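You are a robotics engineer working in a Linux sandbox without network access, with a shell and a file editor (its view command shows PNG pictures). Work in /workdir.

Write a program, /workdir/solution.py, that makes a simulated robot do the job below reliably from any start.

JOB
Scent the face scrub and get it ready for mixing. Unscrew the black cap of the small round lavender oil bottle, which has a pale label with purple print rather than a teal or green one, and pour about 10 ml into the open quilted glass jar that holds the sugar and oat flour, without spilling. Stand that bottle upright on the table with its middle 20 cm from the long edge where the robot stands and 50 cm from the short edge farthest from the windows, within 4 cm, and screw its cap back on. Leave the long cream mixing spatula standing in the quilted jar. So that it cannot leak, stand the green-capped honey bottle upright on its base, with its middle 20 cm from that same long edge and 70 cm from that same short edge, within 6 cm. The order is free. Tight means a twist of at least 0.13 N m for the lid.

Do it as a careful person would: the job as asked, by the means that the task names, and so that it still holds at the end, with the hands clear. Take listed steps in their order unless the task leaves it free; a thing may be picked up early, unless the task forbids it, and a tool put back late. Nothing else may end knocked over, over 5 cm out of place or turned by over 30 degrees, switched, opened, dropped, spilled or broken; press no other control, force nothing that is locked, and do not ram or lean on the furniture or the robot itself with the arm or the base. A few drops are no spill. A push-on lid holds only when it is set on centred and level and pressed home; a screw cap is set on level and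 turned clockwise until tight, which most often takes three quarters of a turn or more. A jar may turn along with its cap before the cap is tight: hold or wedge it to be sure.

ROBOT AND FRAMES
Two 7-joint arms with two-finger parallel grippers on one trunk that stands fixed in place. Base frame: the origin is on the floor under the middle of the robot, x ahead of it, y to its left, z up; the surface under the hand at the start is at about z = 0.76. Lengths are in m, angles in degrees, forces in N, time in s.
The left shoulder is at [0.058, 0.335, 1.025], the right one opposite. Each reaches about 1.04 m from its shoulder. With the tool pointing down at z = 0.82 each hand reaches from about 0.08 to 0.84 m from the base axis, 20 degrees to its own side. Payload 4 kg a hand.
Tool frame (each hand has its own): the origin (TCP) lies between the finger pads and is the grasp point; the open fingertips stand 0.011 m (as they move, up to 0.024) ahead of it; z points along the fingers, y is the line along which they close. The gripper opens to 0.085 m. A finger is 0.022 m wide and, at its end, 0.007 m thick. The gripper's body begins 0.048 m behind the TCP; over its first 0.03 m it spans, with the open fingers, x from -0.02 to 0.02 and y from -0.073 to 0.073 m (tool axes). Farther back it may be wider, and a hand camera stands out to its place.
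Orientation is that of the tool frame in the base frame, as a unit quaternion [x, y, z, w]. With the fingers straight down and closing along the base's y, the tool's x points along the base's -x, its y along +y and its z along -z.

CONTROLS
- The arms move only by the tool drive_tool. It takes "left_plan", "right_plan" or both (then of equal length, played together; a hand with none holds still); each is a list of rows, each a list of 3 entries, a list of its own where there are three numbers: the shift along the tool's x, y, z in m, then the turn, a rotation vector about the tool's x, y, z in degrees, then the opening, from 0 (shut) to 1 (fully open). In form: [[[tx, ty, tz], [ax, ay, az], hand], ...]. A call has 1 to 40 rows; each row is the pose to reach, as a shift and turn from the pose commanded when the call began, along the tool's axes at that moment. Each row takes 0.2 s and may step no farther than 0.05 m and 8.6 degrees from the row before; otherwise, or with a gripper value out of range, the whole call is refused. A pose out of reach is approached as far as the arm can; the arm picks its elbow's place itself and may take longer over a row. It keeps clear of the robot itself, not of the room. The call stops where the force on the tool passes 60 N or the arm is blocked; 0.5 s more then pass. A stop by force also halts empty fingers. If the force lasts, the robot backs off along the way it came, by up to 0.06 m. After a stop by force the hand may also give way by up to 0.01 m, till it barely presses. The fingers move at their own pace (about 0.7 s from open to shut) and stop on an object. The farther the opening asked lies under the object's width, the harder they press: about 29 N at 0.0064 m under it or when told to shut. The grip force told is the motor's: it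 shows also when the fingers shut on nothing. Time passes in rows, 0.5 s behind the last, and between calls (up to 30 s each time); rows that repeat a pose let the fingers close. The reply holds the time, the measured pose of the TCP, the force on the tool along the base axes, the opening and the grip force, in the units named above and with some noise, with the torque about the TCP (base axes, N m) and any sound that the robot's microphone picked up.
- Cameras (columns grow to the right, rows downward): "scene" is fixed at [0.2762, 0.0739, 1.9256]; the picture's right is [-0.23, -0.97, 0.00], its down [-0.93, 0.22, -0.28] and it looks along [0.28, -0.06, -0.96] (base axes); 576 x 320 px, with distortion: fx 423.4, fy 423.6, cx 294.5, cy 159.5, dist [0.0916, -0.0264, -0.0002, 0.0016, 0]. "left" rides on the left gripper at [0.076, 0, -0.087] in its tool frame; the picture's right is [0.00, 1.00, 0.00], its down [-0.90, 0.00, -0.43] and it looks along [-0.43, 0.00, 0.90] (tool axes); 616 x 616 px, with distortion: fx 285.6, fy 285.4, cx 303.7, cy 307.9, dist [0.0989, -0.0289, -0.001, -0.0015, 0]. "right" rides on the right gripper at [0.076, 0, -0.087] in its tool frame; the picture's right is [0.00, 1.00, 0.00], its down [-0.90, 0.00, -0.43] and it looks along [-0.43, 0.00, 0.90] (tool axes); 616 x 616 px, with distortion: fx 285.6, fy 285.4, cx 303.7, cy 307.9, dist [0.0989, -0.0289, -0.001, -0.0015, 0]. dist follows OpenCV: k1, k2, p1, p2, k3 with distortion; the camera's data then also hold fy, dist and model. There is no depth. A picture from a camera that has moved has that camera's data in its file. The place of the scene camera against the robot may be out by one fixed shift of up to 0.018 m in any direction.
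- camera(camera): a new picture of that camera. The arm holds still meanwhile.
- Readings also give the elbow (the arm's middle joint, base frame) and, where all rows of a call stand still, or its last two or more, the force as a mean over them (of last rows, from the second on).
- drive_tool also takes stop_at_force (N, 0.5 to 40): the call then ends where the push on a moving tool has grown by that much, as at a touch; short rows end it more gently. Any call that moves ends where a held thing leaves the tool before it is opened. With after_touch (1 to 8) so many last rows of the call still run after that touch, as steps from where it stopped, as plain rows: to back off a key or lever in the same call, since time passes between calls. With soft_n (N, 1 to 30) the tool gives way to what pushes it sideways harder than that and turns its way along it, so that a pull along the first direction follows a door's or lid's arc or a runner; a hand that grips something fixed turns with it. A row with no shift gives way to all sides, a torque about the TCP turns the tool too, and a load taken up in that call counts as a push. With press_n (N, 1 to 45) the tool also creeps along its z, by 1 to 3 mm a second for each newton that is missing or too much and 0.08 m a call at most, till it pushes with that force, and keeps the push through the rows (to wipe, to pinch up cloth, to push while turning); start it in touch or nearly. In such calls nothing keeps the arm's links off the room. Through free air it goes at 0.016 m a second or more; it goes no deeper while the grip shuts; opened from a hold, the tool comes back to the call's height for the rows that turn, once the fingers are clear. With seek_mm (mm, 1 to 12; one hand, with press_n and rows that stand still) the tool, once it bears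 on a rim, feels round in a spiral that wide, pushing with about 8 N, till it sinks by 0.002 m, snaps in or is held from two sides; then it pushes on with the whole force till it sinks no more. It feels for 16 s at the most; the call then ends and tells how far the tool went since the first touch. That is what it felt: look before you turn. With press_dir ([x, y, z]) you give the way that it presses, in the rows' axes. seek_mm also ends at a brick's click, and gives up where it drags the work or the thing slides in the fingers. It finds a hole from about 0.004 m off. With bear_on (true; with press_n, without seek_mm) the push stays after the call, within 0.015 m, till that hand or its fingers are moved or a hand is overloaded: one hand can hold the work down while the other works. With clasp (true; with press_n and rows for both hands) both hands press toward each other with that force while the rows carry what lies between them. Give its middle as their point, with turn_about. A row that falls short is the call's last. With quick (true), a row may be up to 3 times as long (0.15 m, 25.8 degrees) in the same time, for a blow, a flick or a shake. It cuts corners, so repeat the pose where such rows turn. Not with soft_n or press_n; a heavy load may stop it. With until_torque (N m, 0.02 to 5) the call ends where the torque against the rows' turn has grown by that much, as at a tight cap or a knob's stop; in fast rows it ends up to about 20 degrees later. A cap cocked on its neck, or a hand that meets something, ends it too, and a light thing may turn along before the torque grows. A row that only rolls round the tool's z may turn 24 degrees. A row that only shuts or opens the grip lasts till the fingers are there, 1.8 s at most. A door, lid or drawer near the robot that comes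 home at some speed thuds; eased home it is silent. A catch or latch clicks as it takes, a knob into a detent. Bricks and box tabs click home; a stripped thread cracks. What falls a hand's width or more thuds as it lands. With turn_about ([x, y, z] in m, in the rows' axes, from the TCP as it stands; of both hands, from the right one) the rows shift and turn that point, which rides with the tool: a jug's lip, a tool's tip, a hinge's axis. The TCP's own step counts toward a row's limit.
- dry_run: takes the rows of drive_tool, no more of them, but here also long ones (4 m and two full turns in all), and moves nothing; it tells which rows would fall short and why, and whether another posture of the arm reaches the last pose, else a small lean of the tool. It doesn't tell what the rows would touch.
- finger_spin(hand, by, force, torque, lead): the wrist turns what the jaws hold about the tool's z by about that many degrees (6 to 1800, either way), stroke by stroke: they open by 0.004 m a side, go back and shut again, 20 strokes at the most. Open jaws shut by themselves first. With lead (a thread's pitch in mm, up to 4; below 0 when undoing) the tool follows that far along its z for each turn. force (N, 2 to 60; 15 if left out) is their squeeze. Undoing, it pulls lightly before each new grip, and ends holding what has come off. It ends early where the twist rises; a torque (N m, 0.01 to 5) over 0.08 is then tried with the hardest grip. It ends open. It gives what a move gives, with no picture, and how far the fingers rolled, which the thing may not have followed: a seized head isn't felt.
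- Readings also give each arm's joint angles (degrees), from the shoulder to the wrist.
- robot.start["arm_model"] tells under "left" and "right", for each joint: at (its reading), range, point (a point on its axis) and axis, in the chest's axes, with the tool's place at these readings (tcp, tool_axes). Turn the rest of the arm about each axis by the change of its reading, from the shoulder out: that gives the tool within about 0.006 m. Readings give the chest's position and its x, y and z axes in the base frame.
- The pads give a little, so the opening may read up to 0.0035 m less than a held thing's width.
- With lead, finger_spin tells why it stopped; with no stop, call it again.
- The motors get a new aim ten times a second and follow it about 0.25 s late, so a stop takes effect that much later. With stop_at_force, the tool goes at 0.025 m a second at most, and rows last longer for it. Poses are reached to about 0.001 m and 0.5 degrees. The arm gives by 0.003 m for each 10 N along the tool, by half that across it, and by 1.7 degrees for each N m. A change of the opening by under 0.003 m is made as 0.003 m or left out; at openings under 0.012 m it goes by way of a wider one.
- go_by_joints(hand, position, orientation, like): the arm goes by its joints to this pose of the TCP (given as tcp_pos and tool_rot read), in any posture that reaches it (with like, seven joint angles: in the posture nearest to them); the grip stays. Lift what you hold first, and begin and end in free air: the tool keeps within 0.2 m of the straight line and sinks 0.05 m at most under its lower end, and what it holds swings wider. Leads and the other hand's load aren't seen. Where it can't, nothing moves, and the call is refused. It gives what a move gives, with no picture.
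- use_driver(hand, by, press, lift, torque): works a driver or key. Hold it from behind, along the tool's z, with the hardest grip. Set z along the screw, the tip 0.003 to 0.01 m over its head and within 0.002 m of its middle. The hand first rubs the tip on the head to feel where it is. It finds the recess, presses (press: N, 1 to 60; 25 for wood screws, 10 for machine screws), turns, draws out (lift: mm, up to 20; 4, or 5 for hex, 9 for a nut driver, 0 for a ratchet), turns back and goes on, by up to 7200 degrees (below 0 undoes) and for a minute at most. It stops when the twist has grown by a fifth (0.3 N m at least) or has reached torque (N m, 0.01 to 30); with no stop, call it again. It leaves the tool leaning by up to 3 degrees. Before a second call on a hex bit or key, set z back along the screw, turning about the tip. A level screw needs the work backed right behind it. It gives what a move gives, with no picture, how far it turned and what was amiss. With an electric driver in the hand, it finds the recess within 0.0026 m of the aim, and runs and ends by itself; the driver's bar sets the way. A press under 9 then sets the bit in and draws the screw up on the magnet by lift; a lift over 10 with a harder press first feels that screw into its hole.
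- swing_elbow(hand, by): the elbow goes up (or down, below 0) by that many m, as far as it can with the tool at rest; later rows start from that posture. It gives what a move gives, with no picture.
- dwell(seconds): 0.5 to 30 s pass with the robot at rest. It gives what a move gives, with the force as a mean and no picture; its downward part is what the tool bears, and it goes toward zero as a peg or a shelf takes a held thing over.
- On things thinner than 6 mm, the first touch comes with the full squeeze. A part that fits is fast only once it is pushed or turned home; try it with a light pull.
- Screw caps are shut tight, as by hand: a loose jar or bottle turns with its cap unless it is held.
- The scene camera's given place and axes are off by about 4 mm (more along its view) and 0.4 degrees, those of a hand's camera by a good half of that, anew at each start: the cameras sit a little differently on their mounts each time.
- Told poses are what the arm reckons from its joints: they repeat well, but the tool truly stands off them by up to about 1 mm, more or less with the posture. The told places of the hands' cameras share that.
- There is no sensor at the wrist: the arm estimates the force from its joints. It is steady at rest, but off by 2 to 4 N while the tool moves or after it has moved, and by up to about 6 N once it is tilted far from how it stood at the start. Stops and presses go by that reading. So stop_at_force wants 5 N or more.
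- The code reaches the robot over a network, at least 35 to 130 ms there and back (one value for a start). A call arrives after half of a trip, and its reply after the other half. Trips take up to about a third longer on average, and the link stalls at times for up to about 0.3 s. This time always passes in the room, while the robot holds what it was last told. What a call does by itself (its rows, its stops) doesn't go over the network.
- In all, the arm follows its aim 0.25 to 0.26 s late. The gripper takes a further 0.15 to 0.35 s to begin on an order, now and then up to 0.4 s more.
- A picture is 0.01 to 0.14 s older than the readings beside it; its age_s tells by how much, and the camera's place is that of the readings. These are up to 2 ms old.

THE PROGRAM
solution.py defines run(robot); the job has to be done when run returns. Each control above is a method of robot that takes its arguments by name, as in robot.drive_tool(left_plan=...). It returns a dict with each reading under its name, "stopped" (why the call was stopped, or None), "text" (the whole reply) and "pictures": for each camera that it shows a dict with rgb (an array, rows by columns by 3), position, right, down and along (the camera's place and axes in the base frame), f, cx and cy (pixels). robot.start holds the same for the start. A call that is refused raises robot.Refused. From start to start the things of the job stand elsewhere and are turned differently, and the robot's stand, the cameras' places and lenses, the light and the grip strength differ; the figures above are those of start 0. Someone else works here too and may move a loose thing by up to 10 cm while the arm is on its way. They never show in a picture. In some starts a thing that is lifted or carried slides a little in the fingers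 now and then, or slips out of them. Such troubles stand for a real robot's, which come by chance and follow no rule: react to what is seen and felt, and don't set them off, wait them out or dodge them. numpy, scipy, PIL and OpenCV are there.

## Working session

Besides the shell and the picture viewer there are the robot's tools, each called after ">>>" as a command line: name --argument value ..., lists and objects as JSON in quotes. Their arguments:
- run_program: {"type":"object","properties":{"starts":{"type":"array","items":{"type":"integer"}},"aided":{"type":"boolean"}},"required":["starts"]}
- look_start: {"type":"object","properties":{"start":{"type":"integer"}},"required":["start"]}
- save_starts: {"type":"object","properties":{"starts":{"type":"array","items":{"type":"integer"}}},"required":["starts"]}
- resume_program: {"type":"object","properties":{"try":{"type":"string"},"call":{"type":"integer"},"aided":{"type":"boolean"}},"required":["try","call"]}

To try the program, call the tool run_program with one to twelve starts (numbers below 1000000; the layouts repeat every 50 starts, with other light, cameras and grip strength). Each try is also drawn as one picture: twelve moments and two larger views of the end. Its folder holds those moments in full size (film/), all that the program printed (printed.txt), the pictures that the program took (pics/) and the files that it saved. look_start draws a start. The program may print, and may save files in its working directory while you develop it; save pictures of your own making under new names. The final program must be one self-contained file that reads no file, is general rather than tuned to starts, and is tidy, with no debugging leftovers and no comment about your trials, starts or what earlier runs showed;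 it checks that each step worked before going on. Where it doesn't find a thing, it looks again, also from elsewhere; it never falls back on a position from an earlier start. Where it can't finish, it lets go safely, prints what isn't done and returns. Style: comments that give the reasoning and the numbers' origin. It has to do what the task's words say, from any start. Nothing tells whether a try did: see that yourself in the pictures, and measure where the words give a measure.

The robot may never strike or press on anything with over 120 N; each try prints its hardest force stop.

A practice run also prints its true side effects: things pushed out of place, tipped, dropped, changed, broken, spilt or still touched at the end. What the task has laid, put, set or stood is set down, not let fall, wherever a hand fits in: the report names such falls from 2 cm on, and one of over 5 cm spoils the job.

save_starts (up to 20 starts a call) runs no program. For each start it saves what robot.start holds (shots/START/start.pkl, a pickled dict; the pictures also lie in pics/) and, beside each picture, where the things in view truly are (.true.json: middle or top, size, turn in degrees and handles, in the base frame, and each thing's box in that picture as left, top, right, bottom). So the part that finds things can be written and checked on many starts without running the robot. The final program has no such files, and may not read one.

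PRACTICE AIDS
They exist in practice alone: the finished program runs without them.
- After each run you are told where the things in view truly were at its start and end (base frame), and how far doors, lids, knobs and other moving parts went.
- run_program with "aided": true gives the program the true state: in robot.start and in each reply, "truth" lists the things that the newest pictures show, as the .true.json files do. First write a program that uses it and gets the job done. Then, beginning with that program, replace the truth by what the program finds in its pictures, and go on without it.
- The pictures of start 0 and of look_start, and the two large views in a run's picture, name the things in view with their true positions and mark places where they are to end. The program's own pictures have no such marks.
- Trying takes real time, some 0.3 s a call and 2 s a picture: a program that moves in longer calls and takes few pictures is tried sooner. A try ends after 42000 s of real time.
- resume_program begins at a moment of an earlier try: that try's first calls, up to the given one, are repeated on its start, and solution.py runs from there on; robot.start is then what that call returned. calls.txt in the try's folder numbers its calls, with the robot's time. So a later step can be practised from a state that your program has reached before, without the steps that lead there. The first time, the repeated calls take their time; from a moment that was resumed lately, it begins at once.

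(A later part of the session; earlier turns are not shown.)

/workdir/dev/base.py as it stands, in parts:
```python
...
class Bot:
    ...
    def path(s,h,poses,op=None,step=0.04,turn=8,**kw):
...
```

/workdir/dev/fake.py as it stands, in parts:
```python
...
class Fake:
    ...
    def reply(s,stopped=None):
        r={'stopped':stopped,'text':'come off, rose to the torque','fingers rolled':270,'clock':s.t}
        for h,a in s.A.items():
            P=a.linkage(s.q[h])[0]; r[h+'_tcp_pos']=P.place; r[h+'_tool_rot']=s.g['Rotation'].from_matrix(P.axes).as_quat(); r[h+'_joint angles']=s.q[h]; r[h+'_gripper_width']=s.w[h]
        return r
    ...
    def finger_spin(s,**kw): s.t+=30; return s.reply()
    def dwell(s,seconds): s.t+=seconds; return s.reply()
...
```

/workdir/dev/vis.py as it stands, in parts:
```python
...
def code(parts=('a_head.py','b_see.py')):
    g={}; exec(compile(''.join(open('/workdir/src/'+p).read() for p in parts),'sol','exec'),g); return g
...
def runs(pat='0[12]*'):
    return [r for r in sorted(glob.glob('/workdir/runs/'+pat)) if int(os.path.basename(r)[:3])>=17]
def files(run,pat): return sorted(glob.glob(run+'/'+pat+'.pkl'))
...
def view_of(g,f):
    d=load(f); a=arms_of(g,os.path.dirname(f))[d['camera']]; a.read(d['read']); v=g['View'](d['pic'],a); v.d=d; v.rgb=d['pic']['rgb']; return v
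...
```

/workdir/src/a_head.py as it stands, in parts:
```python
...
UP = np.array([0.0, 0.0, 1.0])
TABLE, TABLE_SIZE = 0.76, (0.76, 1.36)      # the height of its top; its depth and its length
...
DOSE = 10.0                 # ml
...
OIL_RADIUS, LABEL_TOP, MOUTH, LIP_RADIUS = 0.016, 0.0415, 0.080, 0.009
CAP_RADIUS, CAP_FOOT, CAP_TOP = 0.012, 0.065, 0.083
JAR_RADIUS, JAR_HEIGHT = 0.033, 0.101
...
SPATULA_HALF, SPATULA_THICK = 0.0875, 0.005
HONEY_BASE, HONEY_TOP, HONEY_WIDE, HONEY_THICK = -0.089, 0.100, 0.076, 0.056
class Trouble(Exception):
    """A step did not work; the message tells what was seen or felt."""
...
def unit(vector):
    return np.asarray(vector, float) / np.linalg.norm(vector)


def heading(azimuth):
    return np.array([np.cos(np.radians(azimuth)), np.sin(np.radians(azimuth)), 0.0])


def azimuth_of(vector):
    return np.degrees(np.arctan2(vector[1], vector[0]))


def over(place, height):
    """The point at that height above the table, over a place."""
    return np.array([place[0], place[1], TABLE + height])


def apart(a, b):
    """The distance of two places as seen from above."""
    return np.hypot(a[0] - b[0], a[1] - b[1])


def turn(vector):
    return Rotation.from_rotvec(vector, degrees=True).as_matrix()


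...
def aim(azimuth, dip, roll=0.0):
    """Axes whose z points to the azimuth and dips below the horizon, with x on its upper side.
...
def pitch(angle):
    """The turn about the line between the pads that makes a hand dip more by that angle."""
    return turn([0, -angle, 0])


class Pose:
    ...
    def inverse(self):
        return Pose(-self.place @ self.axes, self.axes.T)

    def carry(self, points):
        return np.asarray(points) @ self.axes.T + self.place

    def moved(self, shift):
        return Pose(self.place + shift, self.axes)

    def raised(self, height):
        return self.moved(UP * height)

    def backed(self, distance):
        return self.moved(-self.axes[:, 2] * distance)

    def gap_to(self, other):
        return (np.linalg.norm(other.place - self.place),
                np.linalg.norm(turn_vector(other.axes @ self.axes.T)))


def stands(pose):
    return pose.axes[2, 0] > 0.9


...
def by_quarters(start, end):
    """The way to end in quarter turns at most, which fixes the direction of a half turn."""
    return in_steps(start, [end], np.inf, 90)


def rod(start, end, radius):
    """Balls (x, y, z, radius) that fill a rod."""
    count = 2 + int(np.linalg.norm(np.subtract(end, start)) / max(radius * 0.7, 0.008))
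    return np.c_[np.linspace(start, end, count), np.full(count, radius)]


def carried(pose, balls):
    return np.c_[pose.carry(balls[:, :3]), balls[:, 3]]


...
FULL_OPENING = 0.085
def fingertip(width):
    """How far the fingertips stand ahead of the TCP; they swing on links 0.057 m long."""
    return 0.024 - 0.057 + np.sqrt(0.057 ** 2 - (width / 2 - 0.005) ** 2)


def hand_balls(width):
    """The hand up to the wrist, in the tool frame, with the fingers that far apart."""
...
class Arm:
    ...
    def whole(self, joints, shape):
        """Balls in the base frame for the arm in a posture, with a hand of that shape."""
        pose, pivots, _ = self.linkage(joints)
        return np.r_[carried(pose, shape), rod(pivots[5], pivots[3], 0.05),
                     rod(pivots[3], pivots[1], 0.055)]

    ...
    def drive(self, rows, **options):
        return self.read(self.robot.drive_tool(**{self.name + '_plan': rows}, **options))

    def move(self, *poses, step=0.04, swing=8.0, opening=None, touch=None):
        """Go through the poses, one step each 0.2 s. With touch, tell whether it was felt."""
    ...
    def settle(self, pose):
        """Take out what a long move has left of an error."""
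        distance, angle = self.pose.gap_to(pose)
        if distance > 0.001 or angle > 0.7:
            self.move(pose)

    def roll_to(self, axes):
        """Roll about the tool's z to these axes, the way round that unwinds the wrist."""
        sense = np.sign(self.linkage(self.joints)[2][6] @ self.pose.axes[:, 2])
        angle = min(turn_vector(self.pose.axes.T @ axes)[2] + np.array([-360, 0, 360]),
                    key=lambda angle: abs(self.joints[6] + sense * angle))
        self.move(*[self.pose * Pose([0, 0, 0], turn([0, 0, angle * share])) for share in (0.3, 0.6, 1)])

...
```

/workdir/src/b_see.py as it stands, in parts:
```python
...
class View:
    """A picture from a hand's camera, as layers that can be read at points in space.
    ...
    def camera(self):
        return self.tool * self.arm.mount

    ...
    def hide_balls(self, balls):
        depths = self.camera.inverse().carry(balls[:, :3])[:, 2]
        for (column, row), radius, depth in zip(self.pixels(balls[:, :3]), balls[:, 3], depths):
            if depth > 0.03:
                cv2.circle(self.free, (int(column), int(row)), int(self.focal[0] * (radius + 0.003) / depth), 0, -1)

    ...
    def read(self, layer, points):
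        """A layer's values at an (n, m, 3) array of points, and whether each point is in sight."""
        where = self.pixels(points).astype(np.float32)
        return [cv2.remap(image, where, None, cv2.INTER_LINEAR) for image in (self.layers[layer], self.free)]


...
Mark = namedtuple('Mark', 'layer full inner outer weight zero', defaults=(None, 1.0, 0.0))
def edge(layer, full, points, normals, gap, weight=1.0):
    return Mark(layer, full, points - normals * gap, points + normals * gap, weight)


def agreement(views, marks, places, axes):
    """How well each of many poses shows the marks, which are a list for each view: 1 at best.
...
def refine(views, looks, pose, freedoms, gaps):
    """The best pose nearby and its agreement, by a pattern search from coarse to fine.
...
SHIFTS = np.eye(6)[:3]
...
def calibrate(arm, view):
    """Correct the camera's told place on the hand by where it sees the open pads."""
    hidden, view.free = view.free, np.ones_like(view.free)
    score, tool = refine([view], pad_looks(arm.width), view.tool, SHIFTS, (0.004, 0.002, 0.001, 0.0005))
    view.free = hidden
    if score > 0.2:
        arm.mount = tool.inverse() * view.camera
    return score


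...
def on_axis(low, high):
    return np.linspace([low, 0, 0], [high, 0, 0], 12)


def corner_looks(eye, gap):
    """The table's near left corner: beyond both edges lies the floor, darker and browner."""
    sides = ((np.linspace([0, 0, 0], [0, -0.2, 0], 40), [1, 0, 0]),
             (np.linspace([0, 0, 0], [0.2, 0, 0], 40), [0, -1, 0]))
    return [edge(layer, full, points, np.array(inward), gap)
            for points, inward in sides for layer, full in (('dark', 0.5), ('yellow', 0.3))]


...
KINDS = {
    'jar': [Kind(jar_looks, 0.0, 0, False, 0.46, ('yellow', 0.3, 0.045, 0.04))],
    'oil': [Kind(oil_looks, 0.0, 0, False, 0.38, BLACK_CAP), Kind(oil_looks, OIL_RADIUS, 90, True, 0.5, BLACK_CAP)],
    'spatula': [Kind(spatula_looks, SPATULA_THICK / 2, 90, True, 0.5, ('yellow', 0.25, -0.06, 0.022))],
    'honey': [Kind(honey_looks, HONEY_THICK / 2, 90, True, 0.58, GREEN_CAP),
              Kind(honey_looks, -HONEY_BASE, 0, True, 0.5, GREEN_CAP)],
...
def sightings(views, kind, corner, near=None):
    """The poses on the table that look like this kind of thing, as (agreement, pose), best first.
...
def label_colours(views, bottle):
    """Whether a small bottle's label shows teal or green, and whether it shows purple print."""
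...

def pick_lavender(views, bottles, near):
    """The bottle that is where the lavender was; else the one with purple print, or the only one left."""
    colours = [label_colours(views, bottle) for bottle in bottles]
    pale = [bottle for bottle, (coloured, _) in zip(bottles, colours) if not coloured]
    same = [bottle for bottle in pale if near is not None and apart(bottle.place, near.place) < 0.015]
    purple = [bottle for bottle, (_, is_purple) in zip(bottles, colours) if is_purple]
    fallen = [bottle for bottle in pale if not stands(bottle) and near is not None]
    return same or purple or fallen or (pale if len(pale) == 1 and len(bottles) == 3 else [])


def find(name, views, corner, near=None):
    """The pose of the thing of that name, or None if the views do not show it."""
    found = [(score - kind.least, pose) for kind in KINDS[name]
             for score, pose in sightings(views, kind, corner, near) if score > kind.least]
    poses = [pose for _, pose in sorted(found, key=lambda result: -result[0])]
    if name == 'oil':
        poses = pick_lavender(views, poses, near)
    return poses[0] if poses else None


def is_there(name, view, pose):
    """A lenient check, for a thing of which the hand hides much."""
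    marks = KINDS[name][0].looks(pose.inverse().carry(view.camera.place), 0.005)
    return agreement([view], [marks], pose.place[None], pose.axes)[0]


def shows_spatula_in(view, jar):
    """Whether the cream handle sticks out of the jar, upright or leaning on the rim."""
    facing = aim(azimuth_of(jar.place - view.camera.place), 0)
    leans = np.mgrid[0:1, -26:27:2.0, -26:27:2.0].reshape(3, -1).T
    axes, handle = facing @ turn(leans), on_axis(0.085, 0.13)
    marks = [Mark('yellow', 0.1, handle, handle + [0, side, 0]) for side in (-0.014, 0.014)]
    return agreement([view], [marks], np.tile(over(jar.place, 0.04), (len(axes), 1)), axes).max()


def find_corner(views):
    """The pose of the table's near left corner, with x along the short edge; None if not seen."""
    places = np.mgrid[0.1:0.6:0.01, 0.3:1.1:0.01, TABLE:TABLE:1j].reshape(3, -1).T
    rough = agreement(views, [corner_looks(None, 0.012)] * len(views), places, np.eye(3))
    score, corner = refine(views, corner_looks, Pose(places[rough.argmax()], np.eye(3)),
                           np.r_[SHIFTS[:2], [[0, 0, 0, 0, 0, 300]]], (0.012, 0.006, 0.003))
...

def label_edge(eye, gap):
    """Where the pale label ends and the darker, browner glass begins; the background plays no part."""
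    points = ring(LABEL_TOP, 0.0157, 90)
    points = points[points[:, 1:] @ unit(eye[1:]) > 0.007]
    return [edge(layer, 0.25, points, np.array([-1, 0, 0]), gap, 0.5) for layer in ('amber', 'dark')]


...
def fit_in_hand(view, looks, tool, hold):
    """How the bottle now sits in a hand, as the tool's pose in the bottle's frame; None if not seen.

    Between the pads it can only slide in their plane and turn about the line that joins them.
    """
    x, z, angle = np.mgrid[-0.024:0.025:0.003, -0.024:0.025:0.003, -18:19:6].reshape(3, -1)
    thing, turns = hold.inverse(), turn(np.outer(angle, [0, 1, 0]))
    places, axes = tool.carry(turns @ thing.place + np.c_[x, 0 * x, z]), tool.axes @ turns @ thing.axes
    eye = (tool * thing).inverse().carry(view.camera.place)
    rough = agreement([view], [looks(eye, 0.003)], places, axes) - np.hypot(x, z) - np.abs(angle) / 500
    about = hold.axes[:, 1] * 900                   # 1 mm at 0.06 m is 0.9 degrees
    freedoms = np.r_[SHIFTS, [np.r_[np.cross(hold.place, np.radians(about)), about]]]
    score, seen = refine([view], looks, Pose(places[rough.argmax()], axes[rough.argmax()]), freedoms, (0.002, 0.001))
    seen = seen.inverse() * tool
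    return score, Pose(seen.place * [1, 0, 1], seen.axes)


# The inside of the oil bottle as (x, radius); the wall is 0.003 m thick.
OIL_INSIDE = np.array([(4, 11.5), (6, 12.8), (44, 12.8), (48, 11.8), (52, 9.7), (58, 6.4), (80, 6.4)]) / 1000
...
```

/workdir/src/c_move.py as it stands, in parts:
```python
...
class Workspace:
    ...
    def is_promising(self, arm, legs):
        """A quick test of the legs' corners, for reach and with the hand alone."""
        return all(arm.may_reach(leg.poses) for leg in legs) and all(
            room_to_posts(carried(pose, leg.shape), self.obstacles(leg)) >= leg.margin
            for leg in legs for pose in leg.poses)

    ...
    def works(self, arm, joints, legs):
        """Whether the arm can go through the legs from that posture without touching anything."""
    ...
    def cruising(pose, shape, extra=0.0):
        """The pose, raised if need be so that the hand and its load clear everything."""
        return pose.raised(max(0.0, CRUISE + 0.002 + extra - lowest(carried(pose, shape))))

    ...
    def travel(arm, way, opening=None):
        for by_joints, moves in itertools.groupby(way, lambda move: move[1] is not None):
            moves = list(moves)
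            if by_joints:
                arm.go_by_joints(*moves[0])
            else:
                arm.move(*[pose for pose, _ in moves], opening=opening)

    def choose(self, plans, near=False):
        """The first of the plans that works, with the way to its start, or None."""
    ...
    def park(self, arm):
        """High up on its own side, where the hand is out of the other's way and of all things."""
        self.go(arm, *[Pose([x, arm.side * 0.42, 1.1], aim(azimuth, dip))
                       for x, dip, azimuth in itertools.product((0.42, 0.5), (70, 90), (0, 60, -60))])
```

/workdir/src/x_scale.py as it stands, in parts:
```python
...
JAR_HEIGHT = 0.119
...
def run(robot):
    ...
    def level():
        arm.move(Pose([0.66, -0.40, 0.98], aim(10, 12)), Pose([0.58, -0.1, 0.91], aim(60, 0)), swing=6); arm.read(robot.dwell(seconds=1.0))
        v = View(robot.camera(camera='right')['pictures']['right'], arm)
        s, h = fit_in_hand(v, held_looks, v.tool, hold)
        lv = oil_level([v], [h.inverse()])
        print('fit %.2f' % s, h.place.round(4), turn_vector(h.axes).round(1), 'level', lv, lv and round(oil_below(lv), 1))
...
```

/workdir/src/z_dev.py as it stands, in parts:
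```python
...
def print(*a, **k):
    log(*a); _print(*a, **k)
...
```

```bash
cd /workdir; cp -r src src_old2; python - <<'EOF'
s=open('src/b_see.py').read()
def rep(a,b):
    global s
    assert s.count(a)==1,a
    s=s.replace(a,b)
rep("""    if score > 0.2:
        arm.mount = tool.inverse() * view.camera
    return score
""","""    if score > 0.24:
        arm.mount = tool.inverse() * view.camera
""")
i=s.index('def pick_lavender'); j=s.index('def label_edge')
s=s[:i]+'''def pick_lavender(views, bottles, near):
    """Those of the small bottles that may be the lavender, the likeliest first.

    Once it has been told from the rest, it needs only to be pale, since its print may face away.
    """
    colours = [label_colours(views, bottle) for bottle in bottles]
    pale = [bottle for bottle, (coloured, _) in zip(bottles, colours) if not coloured]
    purple = [bottle for bottle, (_, is_purple) in zip(bottles, colours) if is_purple]
    if near is None:
        return purple or (pale if len(pale) == 1 and len(bottles) == 3 else [])
    return [bottle for bottle in pale if apart(bottle.place, near.place) < 0.015] + purple + pale


def find(name, views, corner, near=None, others=()):
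    """The pose of the thing of that name, or None; others are the places of its lookalikes.

    One view cannot tell a standing bottle from one that lies pointing away, so it is only
    searched for the attitude that the thing had.
    """
    kinds = [kind for kind in KINDS[name] if len(views) > 1 or stands(near) == (kind.dip == 0)]
    if name == 'oil' and near is None:
        kinds = kinds[:1]
    found = [(score - kind.least, pose) for kind in kinds
             for score, pose in sightings(views, kind, corner, near) if score > kind.least]
    poses = [pose for _, pose in sorted(found, key=lambda result: -result[0])]
    if name == 'oil':
        poses = [pose for pose in poses if all(apart(pose.place, other) > 0.025 for other in others)]
        poses = pick_lavender(views, poses, near)
    return poses[0] if poses else None


def is_there(name, view, pose):
    """A lenient check, for a thing of which the hand hides much."""
    marks = KINDS[name][0].looks(pose.inverse().carry(view.camera.place), 0.005)
    return agreement([view], [marks], pose.place[None], pose.axes)[0] > 0.25


def shows_spatula_in(view, jar):
    """Whether the cream handle sticks out of the jar, upright or leaning on the rim."""
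    facing = aim(azimuth_of(jar.place - view.camera.place), 0)
    leans = np.mgrid[0:1, -26:27:2.0, -26:27:2.0].reshape(3, -1).T
    axes, handle = facing @ turn(leans), on_axis(0.085, 0.13)
    marks = [Mark('yellow', 0.1, handle, handle + [0, side, 0]) for side in (-0.014, 0.014)]
    return agreement([view], [marks], np.tile(over(jar.place, 0.04), (len(axes), 1)), axes).max() > 0.8


def find_corner(views):
    """The pose of the table's near left corner, with x along the short edge; None if not seen."""
    places = np.mgrid[0.1:0.6:0.01, 0.3:1.1:0.01, TABLE:TABLE:1j].reshape(3, -1).T
    rough = agreement(views, [corner_looks(None, 0.012)] * len(views), places, np.eye(3))
    score, corner = refine(views, corner_looks, Pose(places[rough.argmax()], np.eye(3)),
                           np.r_[SHIFTS[:2], [[0, 0, 0, 0, 0, 300]]], (0.012, 0.006, 0.003))
    return corner if score > 0.3 else None


'''+s[j:]
rep("""    return score, Pose(seen.place * [1, 0, 1], seen.axes)
""","""    return Pose(seen.place * [1, 0, 1], seen.axes) if score > 0.3 else None
""")
i=s.index('# The inside of the oil bottle')
s=s[:i]+'''# The inside of the oil bottle as (x, radius); the wall is 0.0022 m thick.
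OIL_INSIDE = np.array([(4, 12), (6, 13.5), (44, 13.5), (48, 12.5), (52, 10.4), (58, 6.8), (80, 6.8)]) / 1000


def oil_level(views, holds, highest):
    """The height of the oil on the held bottle's axis, or None if it does not show.

    The camera looks down on the surface, whose far edge parts pink glass from yellow oil.
    Under 0.026 m the label hides that edge.
    """
    levels, angles, score = np.arange(0.026, highest, 0.00025), np.radians(np.linspace(-70, 70, 35)), 0.0
    for view, hold in zip(views, holds):
        bottle = view.tool * hold.inverse()
        up, x = UP @ bottle.axes, np.tile(levels[:, None], len(angles))
        for _ in range(10):
            radius = np.interp(x, *OIL_INSIDE.T)
            x = (x + levels[:, None] - radius * (up[1] * np.sin(angles) + up[2] * np.cos(angles)) / up[0]) / 2
        points = bottle.carry(np.stack([x, radius * np.sin(angles), radius * np.cos(angles)], axis=-1))
        above, below = (view.read('red', points + UP * gap)[0] for gap in (0.0012, -0.0012))
        score = score + np.clip((above - below) / 0.12, -1, 1).mean(axis=1) / len(views)
    return levels[score.argmax()] if score.max() > 0.3 else None


def oil_below(level):
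    """The ml that the upright bottle holds up to that level."""
    radii = np.interp(np.arange(OIL_INSIDE[0, 0], level, 0.0001), *OIL_INSIDE.T)
    return (np.pi * radii ** 2).sum() * 0.0001 * 1e6
'''
open('src/b_see.py','w').write(s)
EOF
cat > t.py <<'EOF'
from dev.vis import *
g=code(); globals().update(g)
hold=Pose([0.016,0,-0.005],np.eye(3))
for f in files('/workdir/runs/022_start2','*level*')[:3]:
    v=view_of(g,f); h=fit_in_hand(v,held_looks,v.tool,hold); l=oil_level([v],[h],0.057); print(l, l and oil_below(l))
for r in runs('020*'):
    out=[]
    for f in files(r,'*open_oil_r*')[-1:]+files(r,'*inspect*'):
        v=view_of(g,f); h=fit_in_hand(v,held_looks,v.tool,hold); l=h and oil_level([v],[h],0.057); out.append('%s:%s'%(os.path.basename(f)[:3],l and '%.1f/%.1f'%(l*1000,oil_below(l))))
    print(r[-10:],*out)
EOF
python t.py
```

```text
0.048500000000000015 25.190922061858736
0.030750000000000003 15.215956478974862
None None
020_start0 017:48.3/25.0 019:42.8/22.1 020:48.3/25.0 021:47.8/24.8 022:44.8/23.2 028:33.0/16.5 029:33.0/16.5 030:34.2/17.2 031:33.2/16.6
20_start10
20_start11 017:49.0/25.4 019:47.3/24.6 020:None 021:48.5/25.2 022:48.8/25.3 028:32.8/16.4 029:32.5/16.2 030:33.2/16.6 031:33.0/16.5
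20_start12 017:48.8/25.3 019:47.8/24.8 020:None 021:48.3/25.0 022:48.3/25.0 028:32.2/16.1 029:32.2/16.1 030:32.5/16.2 031:32.2/16.1
20_start13 017:48.8/25.3 019:47.0/24.5 020:None 021:49.0/25.4 022:48.8/25.3
20_start14 017:48.5/25.2 019:46.8/24.3 020:None 021:49.0/25.4 022:48.8/25.3 028:34.5/17.3 029:34.8/17.5 030:35.8/18.1 031:35.2/17.8
20_start15 018:49.0/25.4 020:46.5/24.2 021:None 022:49.0/25.4 023:44.3/22.9
20_start16 017:48.5/25.2 019:46.8/24.3 020:None 021:48.3/25.0 022:48.0/25.0 028:32.8/16.4 029:32.8/16.4 030:33.8/16.9 031:33.0/16.5
020_start4 017:48.8/25.3 019:47.3/24.6 020:None 021:49.0/25.4 022:48.8/25.3 028:33.5/16.8 029:33.8/16.9 030:34.5/17.3 031:34.5/17.3
020_start6 017:49.3/25.5 019:48.0/25.0 020:None 021:49.3/25.5 022:49.3/25.5 028:33.0/16.5 029:33.2/16.6 030:34.2/17.2 031:34.0/17.0
020_start7 017:49.0/25.4 019:47.0/24.5 020:None 021:49.3/25.5 022:48.5/25.2 028:33.5/16.8 029:33.8/16.9 030:35.0/17.6 031:34.8/17.5
020_start9 017:48.8/25.3 019:47.0/24.5 020:None 021:48.8/25.3 022:49.0/25.4 028:33.2/16.6 029:33.0/16.5 030:34.0/17.0 031:33.8/16.9
```

```bash
cd /workdir; cat > src/d_job.py <<'EOF'


# ---------------------------------------------------------------------------- handling

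BALLS = {
    'oil': np.r_[rod([0.012, 0, 0], [0.045, 0, 0], OIL_RADIUS + 0.001), rod([0.06, 0, 0], [0.072, 0, 0], 0.011)],
    'spatula': rod([-SPATULA_HALF, 0, 0], [SPATULA_HALF, 0, 0], 0.004),
    'honey': np.r_[rod([-0.065, -0.011, 0], [0.015, -0.011, 0], HONEY_THICK / 2),
                   rod([-0.065, 0.011, 0], [0.015, 0.011, 0], HONEY_THICK / 2),
                   rod([0.045, 0, 0], [0.085, 0, 0], 0.02)],
}

# The opening on the way to a thing, and the least and greatest width that show it is held.
Grip = namedtuple('Grip', 'opening least most')
BY_CAP, BY_NECK, BY_BODY = Grip(0.55, 0.020, 0.027), Grip(0.55, 0.015, 0.023), Grip(0.82, 0.028, 0.034)
BY_HANDLE, BY_FLANKS = Grip(0.4, 0.006, 0.020), Grip(1.0, 0.060, 0.080)

# Places from which the hands' cameras cover the table: (side, TCP, azimuth, dip).
OUTLOOKS = ((-1, (0.42, -0.30, 1.10), 0, 70), (-1, (0.52, -0.14, 1.08), 0, 42),
            (1, (0.40, 0.45, 1.10), 0, 95), (1, (0.46, 0.30, 1.06), 0, 48))
MORE_OUTLOOKS = ((1, (0.38, 0.55, 1.18), 0, 100), (-1, (0.55, -0.40, 1.04), 0, 55),
                 (1, (0.55, 0.40, 1.04), -10, 65), (-1, (0.60, -0.10, 1.04), 10, 60),
                 (1, (0.45, 0.15, 1.08), -10, 75), (-1, (0.40, -0.10, 1.08), 0, 90))


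def azimuth_of_pose(pose):
    """The azimuth that aim() takes for these axes."""
    return azimuth_of(pose.axes[:, 1]) + 90


def posts_of(name, pose):
    if name == 'jar':
        return [(*pose.place[:2], JAR_RADIUS, TABLE + JAR_HEIGHT)]
    return [(x, y, radius, z + radius) for x, y, z, radius in carried(pose, BALLS[name])]


class Transfer:
    """A plan to take a thing and carry it. The hold is the tool's pose in the thing's frame."""

    def __init__(self, arm, name, grip, pose, hold, key):
        self.arm, self.name, self.grip, self.hold, self.key = arm, name, grip, hold, key
        self.grasp, self.load = pose * hold, carried(hold.inverse(), BALLS[name])
        self.empty = hand_balls(grip.opening * FULL_OPENING)
        self.laden = np.r_[hand_balls((grip.least + grip.most) / 2), self.load]
        self.legs = self.path = self.down = self.leave = self.way = None
        self.trail = []

    def via(self, hover, path, down, leave, margin):
        """Hover that far behind the grasp, follow the path, set down, and leave by those poses."""
        self.path, self.down, self.leave, touches = path, down, leave, (self.name,)
        self.legs = [Leg([self.grasp.backed(hover), self.grasp], self.empty, touches, margin=margin),
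                     Leg(path[:1], self.laden, touches, margin=margin),
                     Leg(path[1:] + [down], self.laden, touches, margin=max(margin, 0.008)),
                     Leg(leave, self.empty, touches, margin=0.008)]
        return self


class Handler(Workspace):
    """Finds things, takes them and puts them down, and keeps track of where they are."""

    def __init__(self, robot):
        super().__init__(robot)
        self.corner = None
        self.places = {}        # each thing's likeliest pose
        self.unsure = {'jar', 'oil', 'spatula', 'honey'}
        self.lookalikes = []    # the places of the other small bottles
        self.in_hand = {}       # for each arm, the transfer that it is carrying out

    def look(self, arm, at_load=False):
        view = View(self.robot.camera(camera=arm.name)['pictures'][arm.name], arm)
        if not at_load:
            other = self.other(arm)
            view.hide_balls(other.whole(other.joints, other.shape()))
            if arm.load is not None:
                view.hide_balls(carried(arm.pose, arm.load))
        return view

    def look_from(self, arm, poses):
        """A view from the first of the poses that the hand can get to, or None."""
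        other = self.other(arm)
        if other.load is None and apart(other.pose.place, poses[0].place) < 0.35:
            self.park(other)
        return self.look(arm) if self.try_to_go(arm, poses) else None

    def views_of_table(self, outlooks):
        for side, place, azimuth, dip in outlooks:
            arm = self.left if side > 0 else self.right
            view = arm.load is None and self.look_from(arm, [Pose(place, aim(azimuth, dip))])
            if view:
                if dip < 50:    # the pads then stand out against the table
                    calibrate(arm, view)
                yield view

    def views_of(self, place, arms):
        """Views of a place from several sides. A hand that holds the open bottle stays fairly level."""
        for skew, arm in itertools.product((0, 35, -35), arms):
            dips = (55, 40, 75) if arm.load is None else (35, 25)
            view = self.look_from(arm, [Pose(over(place, 0.03), aim(arm.bearing(place) + skew, dip)).backed(distance)
                                        for distance, dip in itertools.product((0.28, 0.36, 0.45, 0.2), dips)])
            if view:
                yield view

    def note(self, name, pose, sure=True):
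        """Keep where a thing is, and the posts that the arms have to go around."""
        self.places[name], self.posts[name] = pose, posts_of(name, pose)
        self.unsure = self.unsure - {name} if sure else self.unsure | {name}

    def see(self, name, views, anywhere=False):
        """Find a thing in the views, near its last place unless told otherwise. Gives its pose or None."""
        pose = find(name, views, self.corner, None if anywhere else self.places[name], self.lookalikes)
        if pose is None:
            self.unsure.add(name)
        else:
            self.note(name, pose)
        return pose

    def survey(self):
        views = list(self.views_of_table(OUTLOOKS))
        for more in itertools.chain([[]], ([view] for view in self.views_of_table(MORE_OUTLOOKS))):
            views += more
            self.corner = self.corner or find_corner(views)
            if self.corner and all([self.see(name, views, anywhere=True) for name in sorted(self.unsure)]):
                break
        if self.corner is None:
            raise Trouble('the corner of the table was not seen')
        oil = self.places.get('oil')
        self.lookalikes = [pose.place for score, pose in sightings(views, KINDS['oil'][0], self.corner)
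                           if score > 0.28 and oil is not None and apart(pose.place, oil.place) > 0.03]
        self.posts['bottles'] = [(x, y, 0.02, TABLE + 0.1) for x, y, _ in self.lookalikes]

    def search(self, name, arms):
        """Look at a thing's last place from several sides, and then over the whole table."""
        views, last = [], self.places.get(name)
        close = self.views_of(last.place, sorted(arms, key=lambda arm: apart(arm.shoulder, last.place))) if last else []
        for view in itertools.chain(close, self.views_of_table(OUTLOOKS + MORE_OUTLOOKS)):
            views.append(view)
            if (last and len(views) > 1 and self.see(name, views[-3:])
                    or len(views) > 3 and self.see(name, views, anywhere=True)):
                return
        raise Trouble(f'the {name} was seen from none of {len(views)} places')

    def place_of(self, name):
        if name in self.unsure:
            self.search(name, [arm for arm in (self.left, self.right) if arm.load is None])
        return self.places[name]

    def take(self, name, make_plans):
        """Bring a hand over a thing, look again, and grip it once it is where the plan expects it."""
        doubted = None
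        for _ in range(6):
            pose = self.place_of(name)
            plan = self.choose(make_plans(pose), near=True)
            if plan is None:
                raise Trouble(f'no hand can take the {name} at {pose.place.round(2)}')
            arm = plan.arm
            self.travel(arm, plan.way, plan.grip.opening)
            seen = self.see(name, [self.look(arm)])
            if seen is None or seen.gap_to(pose)[0] > 0.012 or seen.gap_to(pose)[1] > 8:
                continue
            plan = self.choose((fresh for fresh in make_plans(seen) if fresh.key == plan.key), near=True)
            if plan is None or len(plan.way) > 1:
                continue
            hover = plan.legs[0].poses[0]
            arm.move(hover)
            # The thing may be moved even now. If only the close view doubts it, that counts once.
            if self.descend(plan) and (is_there(name, self.look(arm), seen)
                                       or doubted is not None and apart(doubted.place, seen.place) < 0.005):
                arm.grip(0)
                if arm.holds(plan.grip):
                    arm.load, self.in_hand[arm] = plan.load, plan
                    del self.posts[name]
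                    return plan
                arm.grip(plan.grip.opening)
            doubted = seen
            arm.move(hover, step=0.015)
            self.see(name, [self.look(arm)])
        raise Trouble(f'the {name} was not between the fingers in six approaches')

    @staticmethod
    def descend(plan):
        """Go down to the grasp, and tell whether the way was free."""
        arm = plan.arm
        if plan.name != 'spatula':
            return not arm.move(plan.grasp, step=0.01, touch=8)
        # It is so thin that the tips must all but touch the table: feel for the table, then
        # rise by the 0.001 m that the tips advance as they shut and 0.001 m more.
        arm.move(plan.grasp.raised(0.008), step=0.01, touch=8)
        felt = arm.move(plan.grasp.raised(-0.006), step=0.0015, touch=6)
        free = felt and arm.pose.place[2] < plan.grasp.place[2] + 0.004
        arm.move(arm.pose.raised(0.002))
        return free

    def check_hold(self, plan):
        """If the thing has left the fingers, note that it is somewhere below them."""
        arm = plan.arm
        if not arm.holds(plan.grip):
            self.note(plan.name, Pose(over(arm.pose.place, 0.02), aim(0, 90)), sure=False)
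            del self.in_hand[arm]
            arm.grip(plan.grip.opening)
            raise Trouble(f'the {plan.name} slipped out of the fingers')

    def carry(self, plan, poses, **pace):
        """Carry a thing through the poses, feeling after each that it is still there."""
        for pose in poses:
            plan.trail.append(plan.arm.pose)
            try:
                plan.arm.move(pose, **pace)
            except Trouble:
                plan.arm.grip(0)        # fingers that have lost their load need time to shut
                self.check_hold(plan)
                raise
            self.check_hold(plan)

    def set_down(self, plan, slack=0.025):
        """Lower what is held until it bears, which is within the slack if it has only slid. Then let go."""
        arm, bottom = plan.arm, plan.down.raised(-0.025)
        arm.move(bottom, step=0.002, touch=6)
        if arm.pose.place[2] > plan.down.place[2] + 0.004:
            # The force is only an estimate and may have misled; a support is felt a second time.
            arm.move(bottom, step=0.002, touch=6)
        self.check_hold(plan)
        offset = arm.pose.place - plan.down.place
        if offset[2] > slack:
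            raise Trouble(f'the {plan.name} met something {offset[2]:.3f} m above its place')
        del self.in_hand[arm]
        self.note(plan.name, plan.down * plan.hold.inverse(), sure=False)
        arm.grip(plan.grip.opening)
        arm.move(*[pose.moved(offset) for pose in plan.leave], step=0.015)

    def put_back(self, plan):
        """Return a thing the way it came."""
        plan.arm.move(*plan.trail[:0:-1], plan.grasp.raised(0.025), step=0.025, swing=6)
        plan.down, plan.leave = plan.grasp, [plan.grasp.backed(0.07)]
        self.set_down(plan, np.inf)

    def goals(self, name):
        """The place that the task gives, then places around it well within its tolerance."""
        inward, along, tolerance = GOALS[name]
        middle = self.corner.carry([inward, -along, 0.0])
        return [middle] + [middle + heading(angle) * tolerance / 2 for angle in (180, 90, 135, 45, 225, 0, 270)]

    def is_at_goal(self, name):
        pose = self.place_of(name)
        return stands(pose) and apart(pose.place, self.goals(name)[0]) < GOALS[name][2] * 0.75


# ----------------------------------------------------------------------------- bottles

CAP_GRIP = 0.086            # the TCP over the oil bottle's base: the tips just pass the cap's foot

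# How a bottle is gripped to stand it up: the grip, the x of its base, half its thickness, how far
# the TCP stays short of its axis, the x at which to grip, and the hand's dips once it stands.
Flanks = namedtuple('Flanks', 'grip base half short alongs dips')
FLANKS = {'honey': Flanks(BY_FLANKS, HONEY_BASE, HONEY_THICK / 2, 0.005, (0.0, 0.015), (20, 12, 30)),
          'oil': Flanks(BY_BODY, 0.0, OIL_RADIUS, 0.012, (0.032,), (32, 40))}


def cap_hold(lean):
    """A deep hold on the cap. The hand leans about the line between the pads, so they lie flat on it."""
    return Pose([0.074, 0, 0], pitch(90 - lean)).backed(0.007)


class Bottles(Handler):
    """Carries the oil bottle by its cap, and stands up bottles that lie."""

    def hanging_plans(self, arms, bottle, targets):
        """Take the standing oil bottle by its cap to one of the target poses."""
        for target, arm, lean, skew in itertools.product(targets, arms, (0, 7, 14, 21, 28), (0, 20, -20, 40, -40)):
            start = Pose(bottle.place, aim(arm.bearing(bottle.place) + skew, 0))
            plan = Transfer(arm, 'oil', BY_CAP, start, cap_hold(lean), (arm.name, lean, skew, *target.place))
            down = target * plan.hold
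            path = [self.cruising(plan.grasp, plan.laden), self.cruising(down, plan.laden), down.raised(0.025)]
            yield plan.via(0.065, path, down, [down.backed(0.065)], 0.003)

    def flank_plans(self, name, bottle, may_stand=True):
        """Grip a bottle across its width, bring it low over the table to its goal and pitch it up.

        To end above the table, the hand must dip past the vertical over a lying bottle, which
        needs more reach than a far one allows. That one is first laid down at the goal.
        """
        flanks = FLANKS[name]
        stages = (True,) if stands(bottle) else (True, False) if may_stand else (False,)
        for goal, final, margin in itertools.product(self.goals(name), stages, (0.012, 0.003)):
            extras = flanks.dips if final else (0, -8, -15, -22, -30, 15)
            rolls = (0, 180) if stands(bottle) else (0,) if final else (0, 12, -12)
            for roll, along, extra, arm in itertools.product(rolls, flanks.alongs, extras, (self.right, self.left)):
                hold = Pose([along, 0, -flanks.short], turn([roll % 180 and roll, 0, 0]) @ pitch(extra))
                start = bottle * Pose([0, 0, 0], turn([180 * (roll == 180), 0, 0]))
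                hand = [(start * hold).backed(0.085), start * hold]
                if not self.is_promising(arm, [Leg(hand, hand_balls(FULL_OPENING * flanks.grip.opening),
                                                   (name,), margin=margin)]):
                    continue
                for skew, aside in itertools.product((55, 40, 70, -55, -40, -70, 25, 85), (0.0, 0.04, -0.04)):
                    key = (arm.name, final, roll, along, extra, skew, aside, *goal)
                    plan = Transfer(arm, name, flanks.grip, start, hold, key)
                    yield self.raising(plan, goal, arm.bearing(goal) - arm.side * skew, final, aside, margin)

    @staticmethod
    def raising(plan, goal, azimuth, final, aside, margin):
        """The way of one such plan. The bottle's lowest edge stays 0.03 m over the table."""
        flanks = FLANKS[plan.name]

        def over_goal(dip):
            height = 0.03 - flanks.base * np.cos(np.radians(dip)) + flanks.half * np.sin(np.radians(dip))
            return Pose(over(goal, height), aim(azimuth, dip))

        start, lifted = plan.grasp * plan.hold.inverse(), plan.grasp.raised(0.03)
        dips = (0,) if stands(start) else (90, 60, 30, 0) if final else (90,)
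        path = [lifted] + [lifted.moved(start.axes[:, 1] * aside)] * bool(aside)
        path += [over_goal(dip) * plan.hold for dip in dips]
        down = path[-1].raised(-0.03)
        plan.via(0.085, path, down, [down.backed(0.06), down.backed(0.07).raised(0.04)], margin)
        if not final:
            again = over_goal(90).raised(-0.03) * Pose([flanks.alongs[0], 0, -flanks.short], pitch(flanks.dips[0]))
            plan.legs.append(Leg([again.backed(0.085), again], plan.empty, (plan.name,)))
        return plan

    def bottle_plans(self, name, bottle):
        if name == 'oil' and stands(bottle):
            return self.hanging_plans((self.left, self.right), bottle,
                                      [Pose(goal, aim(0, 0)) for goal in self.goals('oil')])
        return self.flank_plans(name, bottle)

    def shift_bottle(self, name):
        """Stand a bottle at its goal, or else lay it where it can be stood up next."""
        self.place_of(name)
        self.park_both()
        plan = self.take(name, lambda bottle: self.bottle_plans(name, bottle))
        self.carry(plan, plan.path, step=0.025, swing=6)
        self.set_down(plan)
        self.see(name, [self.look(plan.arm)])


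# ----------------------------------------------------------------------------- the oil

BODY_HOLD = Pose([0.016, 0, -0.005], np.eye(3))     # low on the label, so that the level shows above it

# The bottle retains 0.9 ml less for each degree of tilt, and 16.5 ml at 83 degrees (by weight).
ML_PER_DEGREE, EMPTY_TILT = 0.9, 83 + 16.5 / 0.9


def pouring_pose(jar, azimuth, dip, side, tilt, hold):
    """The holder's pose for that tilt of the bottle, with the lip as low over the jar as it goes."""
    up = (hold.axes.T @ [1, 0, 0])      # the bottle's axis in the hand, which leans if it has slid
    cos = (np.cos(np.radians(tilt)) + up[2] * np.sin(np.radians(dip))) / (up[0] * np.cos(np.radians(dip)))
    axes = aim(azimuth, dip, side * np.degrees(np.arccos(np.clip(cos, -1, 1)))) @ hold.axes.T
    axis = axes[:, 0]
    lip = axis * MOUTH + unit(axis * axis[2] - UP) * LIP_RADIUS
    # The stream flies on a little, so the lip stays 0.003 m short of the jar's middle.
    bottle = Pose(over(jar, JAR_HEIGHT) - unit(axis * [1, 1, 0]) * 0.003 - lip, axes)
    tool = bottle * hold
    balls = np.r_[carried(tool, hand_balls(0.031)), carried(bottle, BALLS['oil'])]
    rim = np.array([over(jar + heading(angle) * (JAR_RADIUS - 0.003), JAR_HEIGHT) for angle in range(0, 360, 10)])
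    reach = (balls[:, 3:] + 0.007) ** 2 - cdist(balls[:, :2], rim[:, :2]) ** 2
    rise = np.where(reach > 0, np.sqrt(np.abs(reach)) + rim[:, 2] - balls[:, 2:3], 0.0)
    return tool.raised(max(rise.max(), 0.008))


class Scenting(Bottles):
    """One hand, the holder, grips the bottle's body in the air; the capper works the cap."""

    def __init__(self, robot):
        super().__init__(robot)
        self.holder, self.capper = self.right, self.left
        self.meeting = None     # the holder's pose where the hands meet
        self.hold = None        # the holder's pose in the bottle's frame
        self.seat = None        # the capper's pose in the bottle's frame when the cap is on
        self.full = None        # the ml in the bottle before any were poured
        self.poured, self.capped = 0.0, True

    def choose_holder(self):
        """The right hand, unless only the left one reaches the jar."""
        jar = self.place_of('jar')
        for self.holder, self.capper in ((self.right, self.left), (self.left, self.right)):
            if any(self.is_promising(plan.arm, plan.legs) for plan in self.pour_plans(jar, 90, BODY_HOLD)):
                return
        raise Trouble(f'neither hand reaches the jar at {jar.place.round(2)}')

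    def meeting_plans(self):
        """The holder points across the robot's front, as its arm cannot fold enough to point ahead."""
        holder = self.holder
        for height, across in itertools.product((0.125, 0.15, 0.18, 0.24), (0.08, 0.16)):
            tool = Pose(over((0.52, -holder.side * across), height), aim(-holder.side * 70, 0)) * BODY_HOLD
            wait = tool.backed(0.10).moved([0, holder.side * 0.2, 0.08])
            yield SimpleNamespace(arm=holder, legs=[Leg([wait, tool.backed(0.10), tool], hand_balls(0.07),
                                                        ('arm', 'oil'), margin=0.02)])

    def hand_over(self):
        """The capper brings the bottle by its cap, and the holder takes its body."""
        holder, capper = self.holder, self.capper
        self.park(capper)
        plan = self.choose(self.meeting_plans())
        if plan is None:
            raise Trouble('the holding hand has no way to a meeting place')
        self.travel(holder, plan.way, BY_BODY.opening)
        _, standoff, self.meeting = plan.legs[0].poses
        # The two pairs of pads stand crosswise, so each centres the bottle for the other.
        bottle = Pose((self.meeting * BODY_HOLD.inverse()).place, aim(holder.side * 20, 0))
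        plan = self.take('oil', lambda pose: self.hanging_plans([capper], pose, [bottle] * stands(pose)))
        self.carry(plan, plan.path[:1] + [plan.down], step=0.025)
        holder.move(standoff)
        wanted = bottle.carry([0.03, 0, 0])
        for _ in range(4):
            hold = fit_in_hand(self.look(holder, at_load=True), hanging_looks, capper.pose, plan.hold)
            if hold is None:
                raise Trouble('the bottle was not seen under the hand that carries it')
            # It may have slid; the capper makes up for that, since the holder must not grip askew.
            error = wanted - (capper.pose * hold.inverse()).carry([0.03, 0, 0])
            if np.linalg.norm(error) < 0.003:
                break
            self.carry(plan, [capper.pose.moved(error)])
        holder.move(self.meeting, step=0.02)
        holder.settle(self.meeting)
        holder.grip(0)
        if not holder.holds(BY_BODY):
            holder.grip(BY_BODY.opening)
            holder.move(standoff)
            raise Trouble('the holding hand did not get the bottle')
        del self.in_hand[capper]
        self.hold, holder.load = BODY_HOLD, carried(BODY_HOLD.inverse(), BALLS['oil'])
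        self.seat = (holder.pose * BODY_HOLD.inverse()).inverse() * bottle * Pose([CAP_GRIP, 0, 0], pitch(90))
        capper.grip(BY_CAP.opening)

    def seated(self):
        """The capper's pose when it has the cap, screwed on, between its pads."""
        return self.holder.pose * self.hold.inverse() * self.seat

    def check_bottle(self):
        if not self.holder.holds(BY_BODY):
            raise Trouble('the oil bottle slipped out of the holding hand')

    def measure_hold(self):
        """See how the open bottle sits in the holder now. Gives the view, or None if it does not show."""
        self.check_bottle()
        view = self.look(self.holder, at_load=True)
        hold = fit_in_hand(view, held_looks, view.tool, self.hold)
        if hold is None:
            return None
        self.hold, self.holder.load = hold, carried(hold.inverse(), BALLS['oil'])
        return view

    def spin(self, **how):
        """The thread's pitch is 0.003 m, and the cap goes on or off in three quarters of a turn."""
        return self.capper.read(self.robot.finger_spin(hand=self.capper.name, lead=3 * np.sign(how['by']), **how))

    def unscrew(self):
        """Take the cap off and lift it clear; tells whether it came."""
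        capper = self.capper
        for force in (30, 45, 60):
            came = 'come off' in self.spin(by=-720, force=force)['text']
            if came:
                self.capped, capper.opening = False, 0
                capper.load = rod([0, 0, 0.012], [0, 0, 0.014], CAP_RADIUS)
                capper.move(capper.pose.backed(0.04), step=0.015)
            else:
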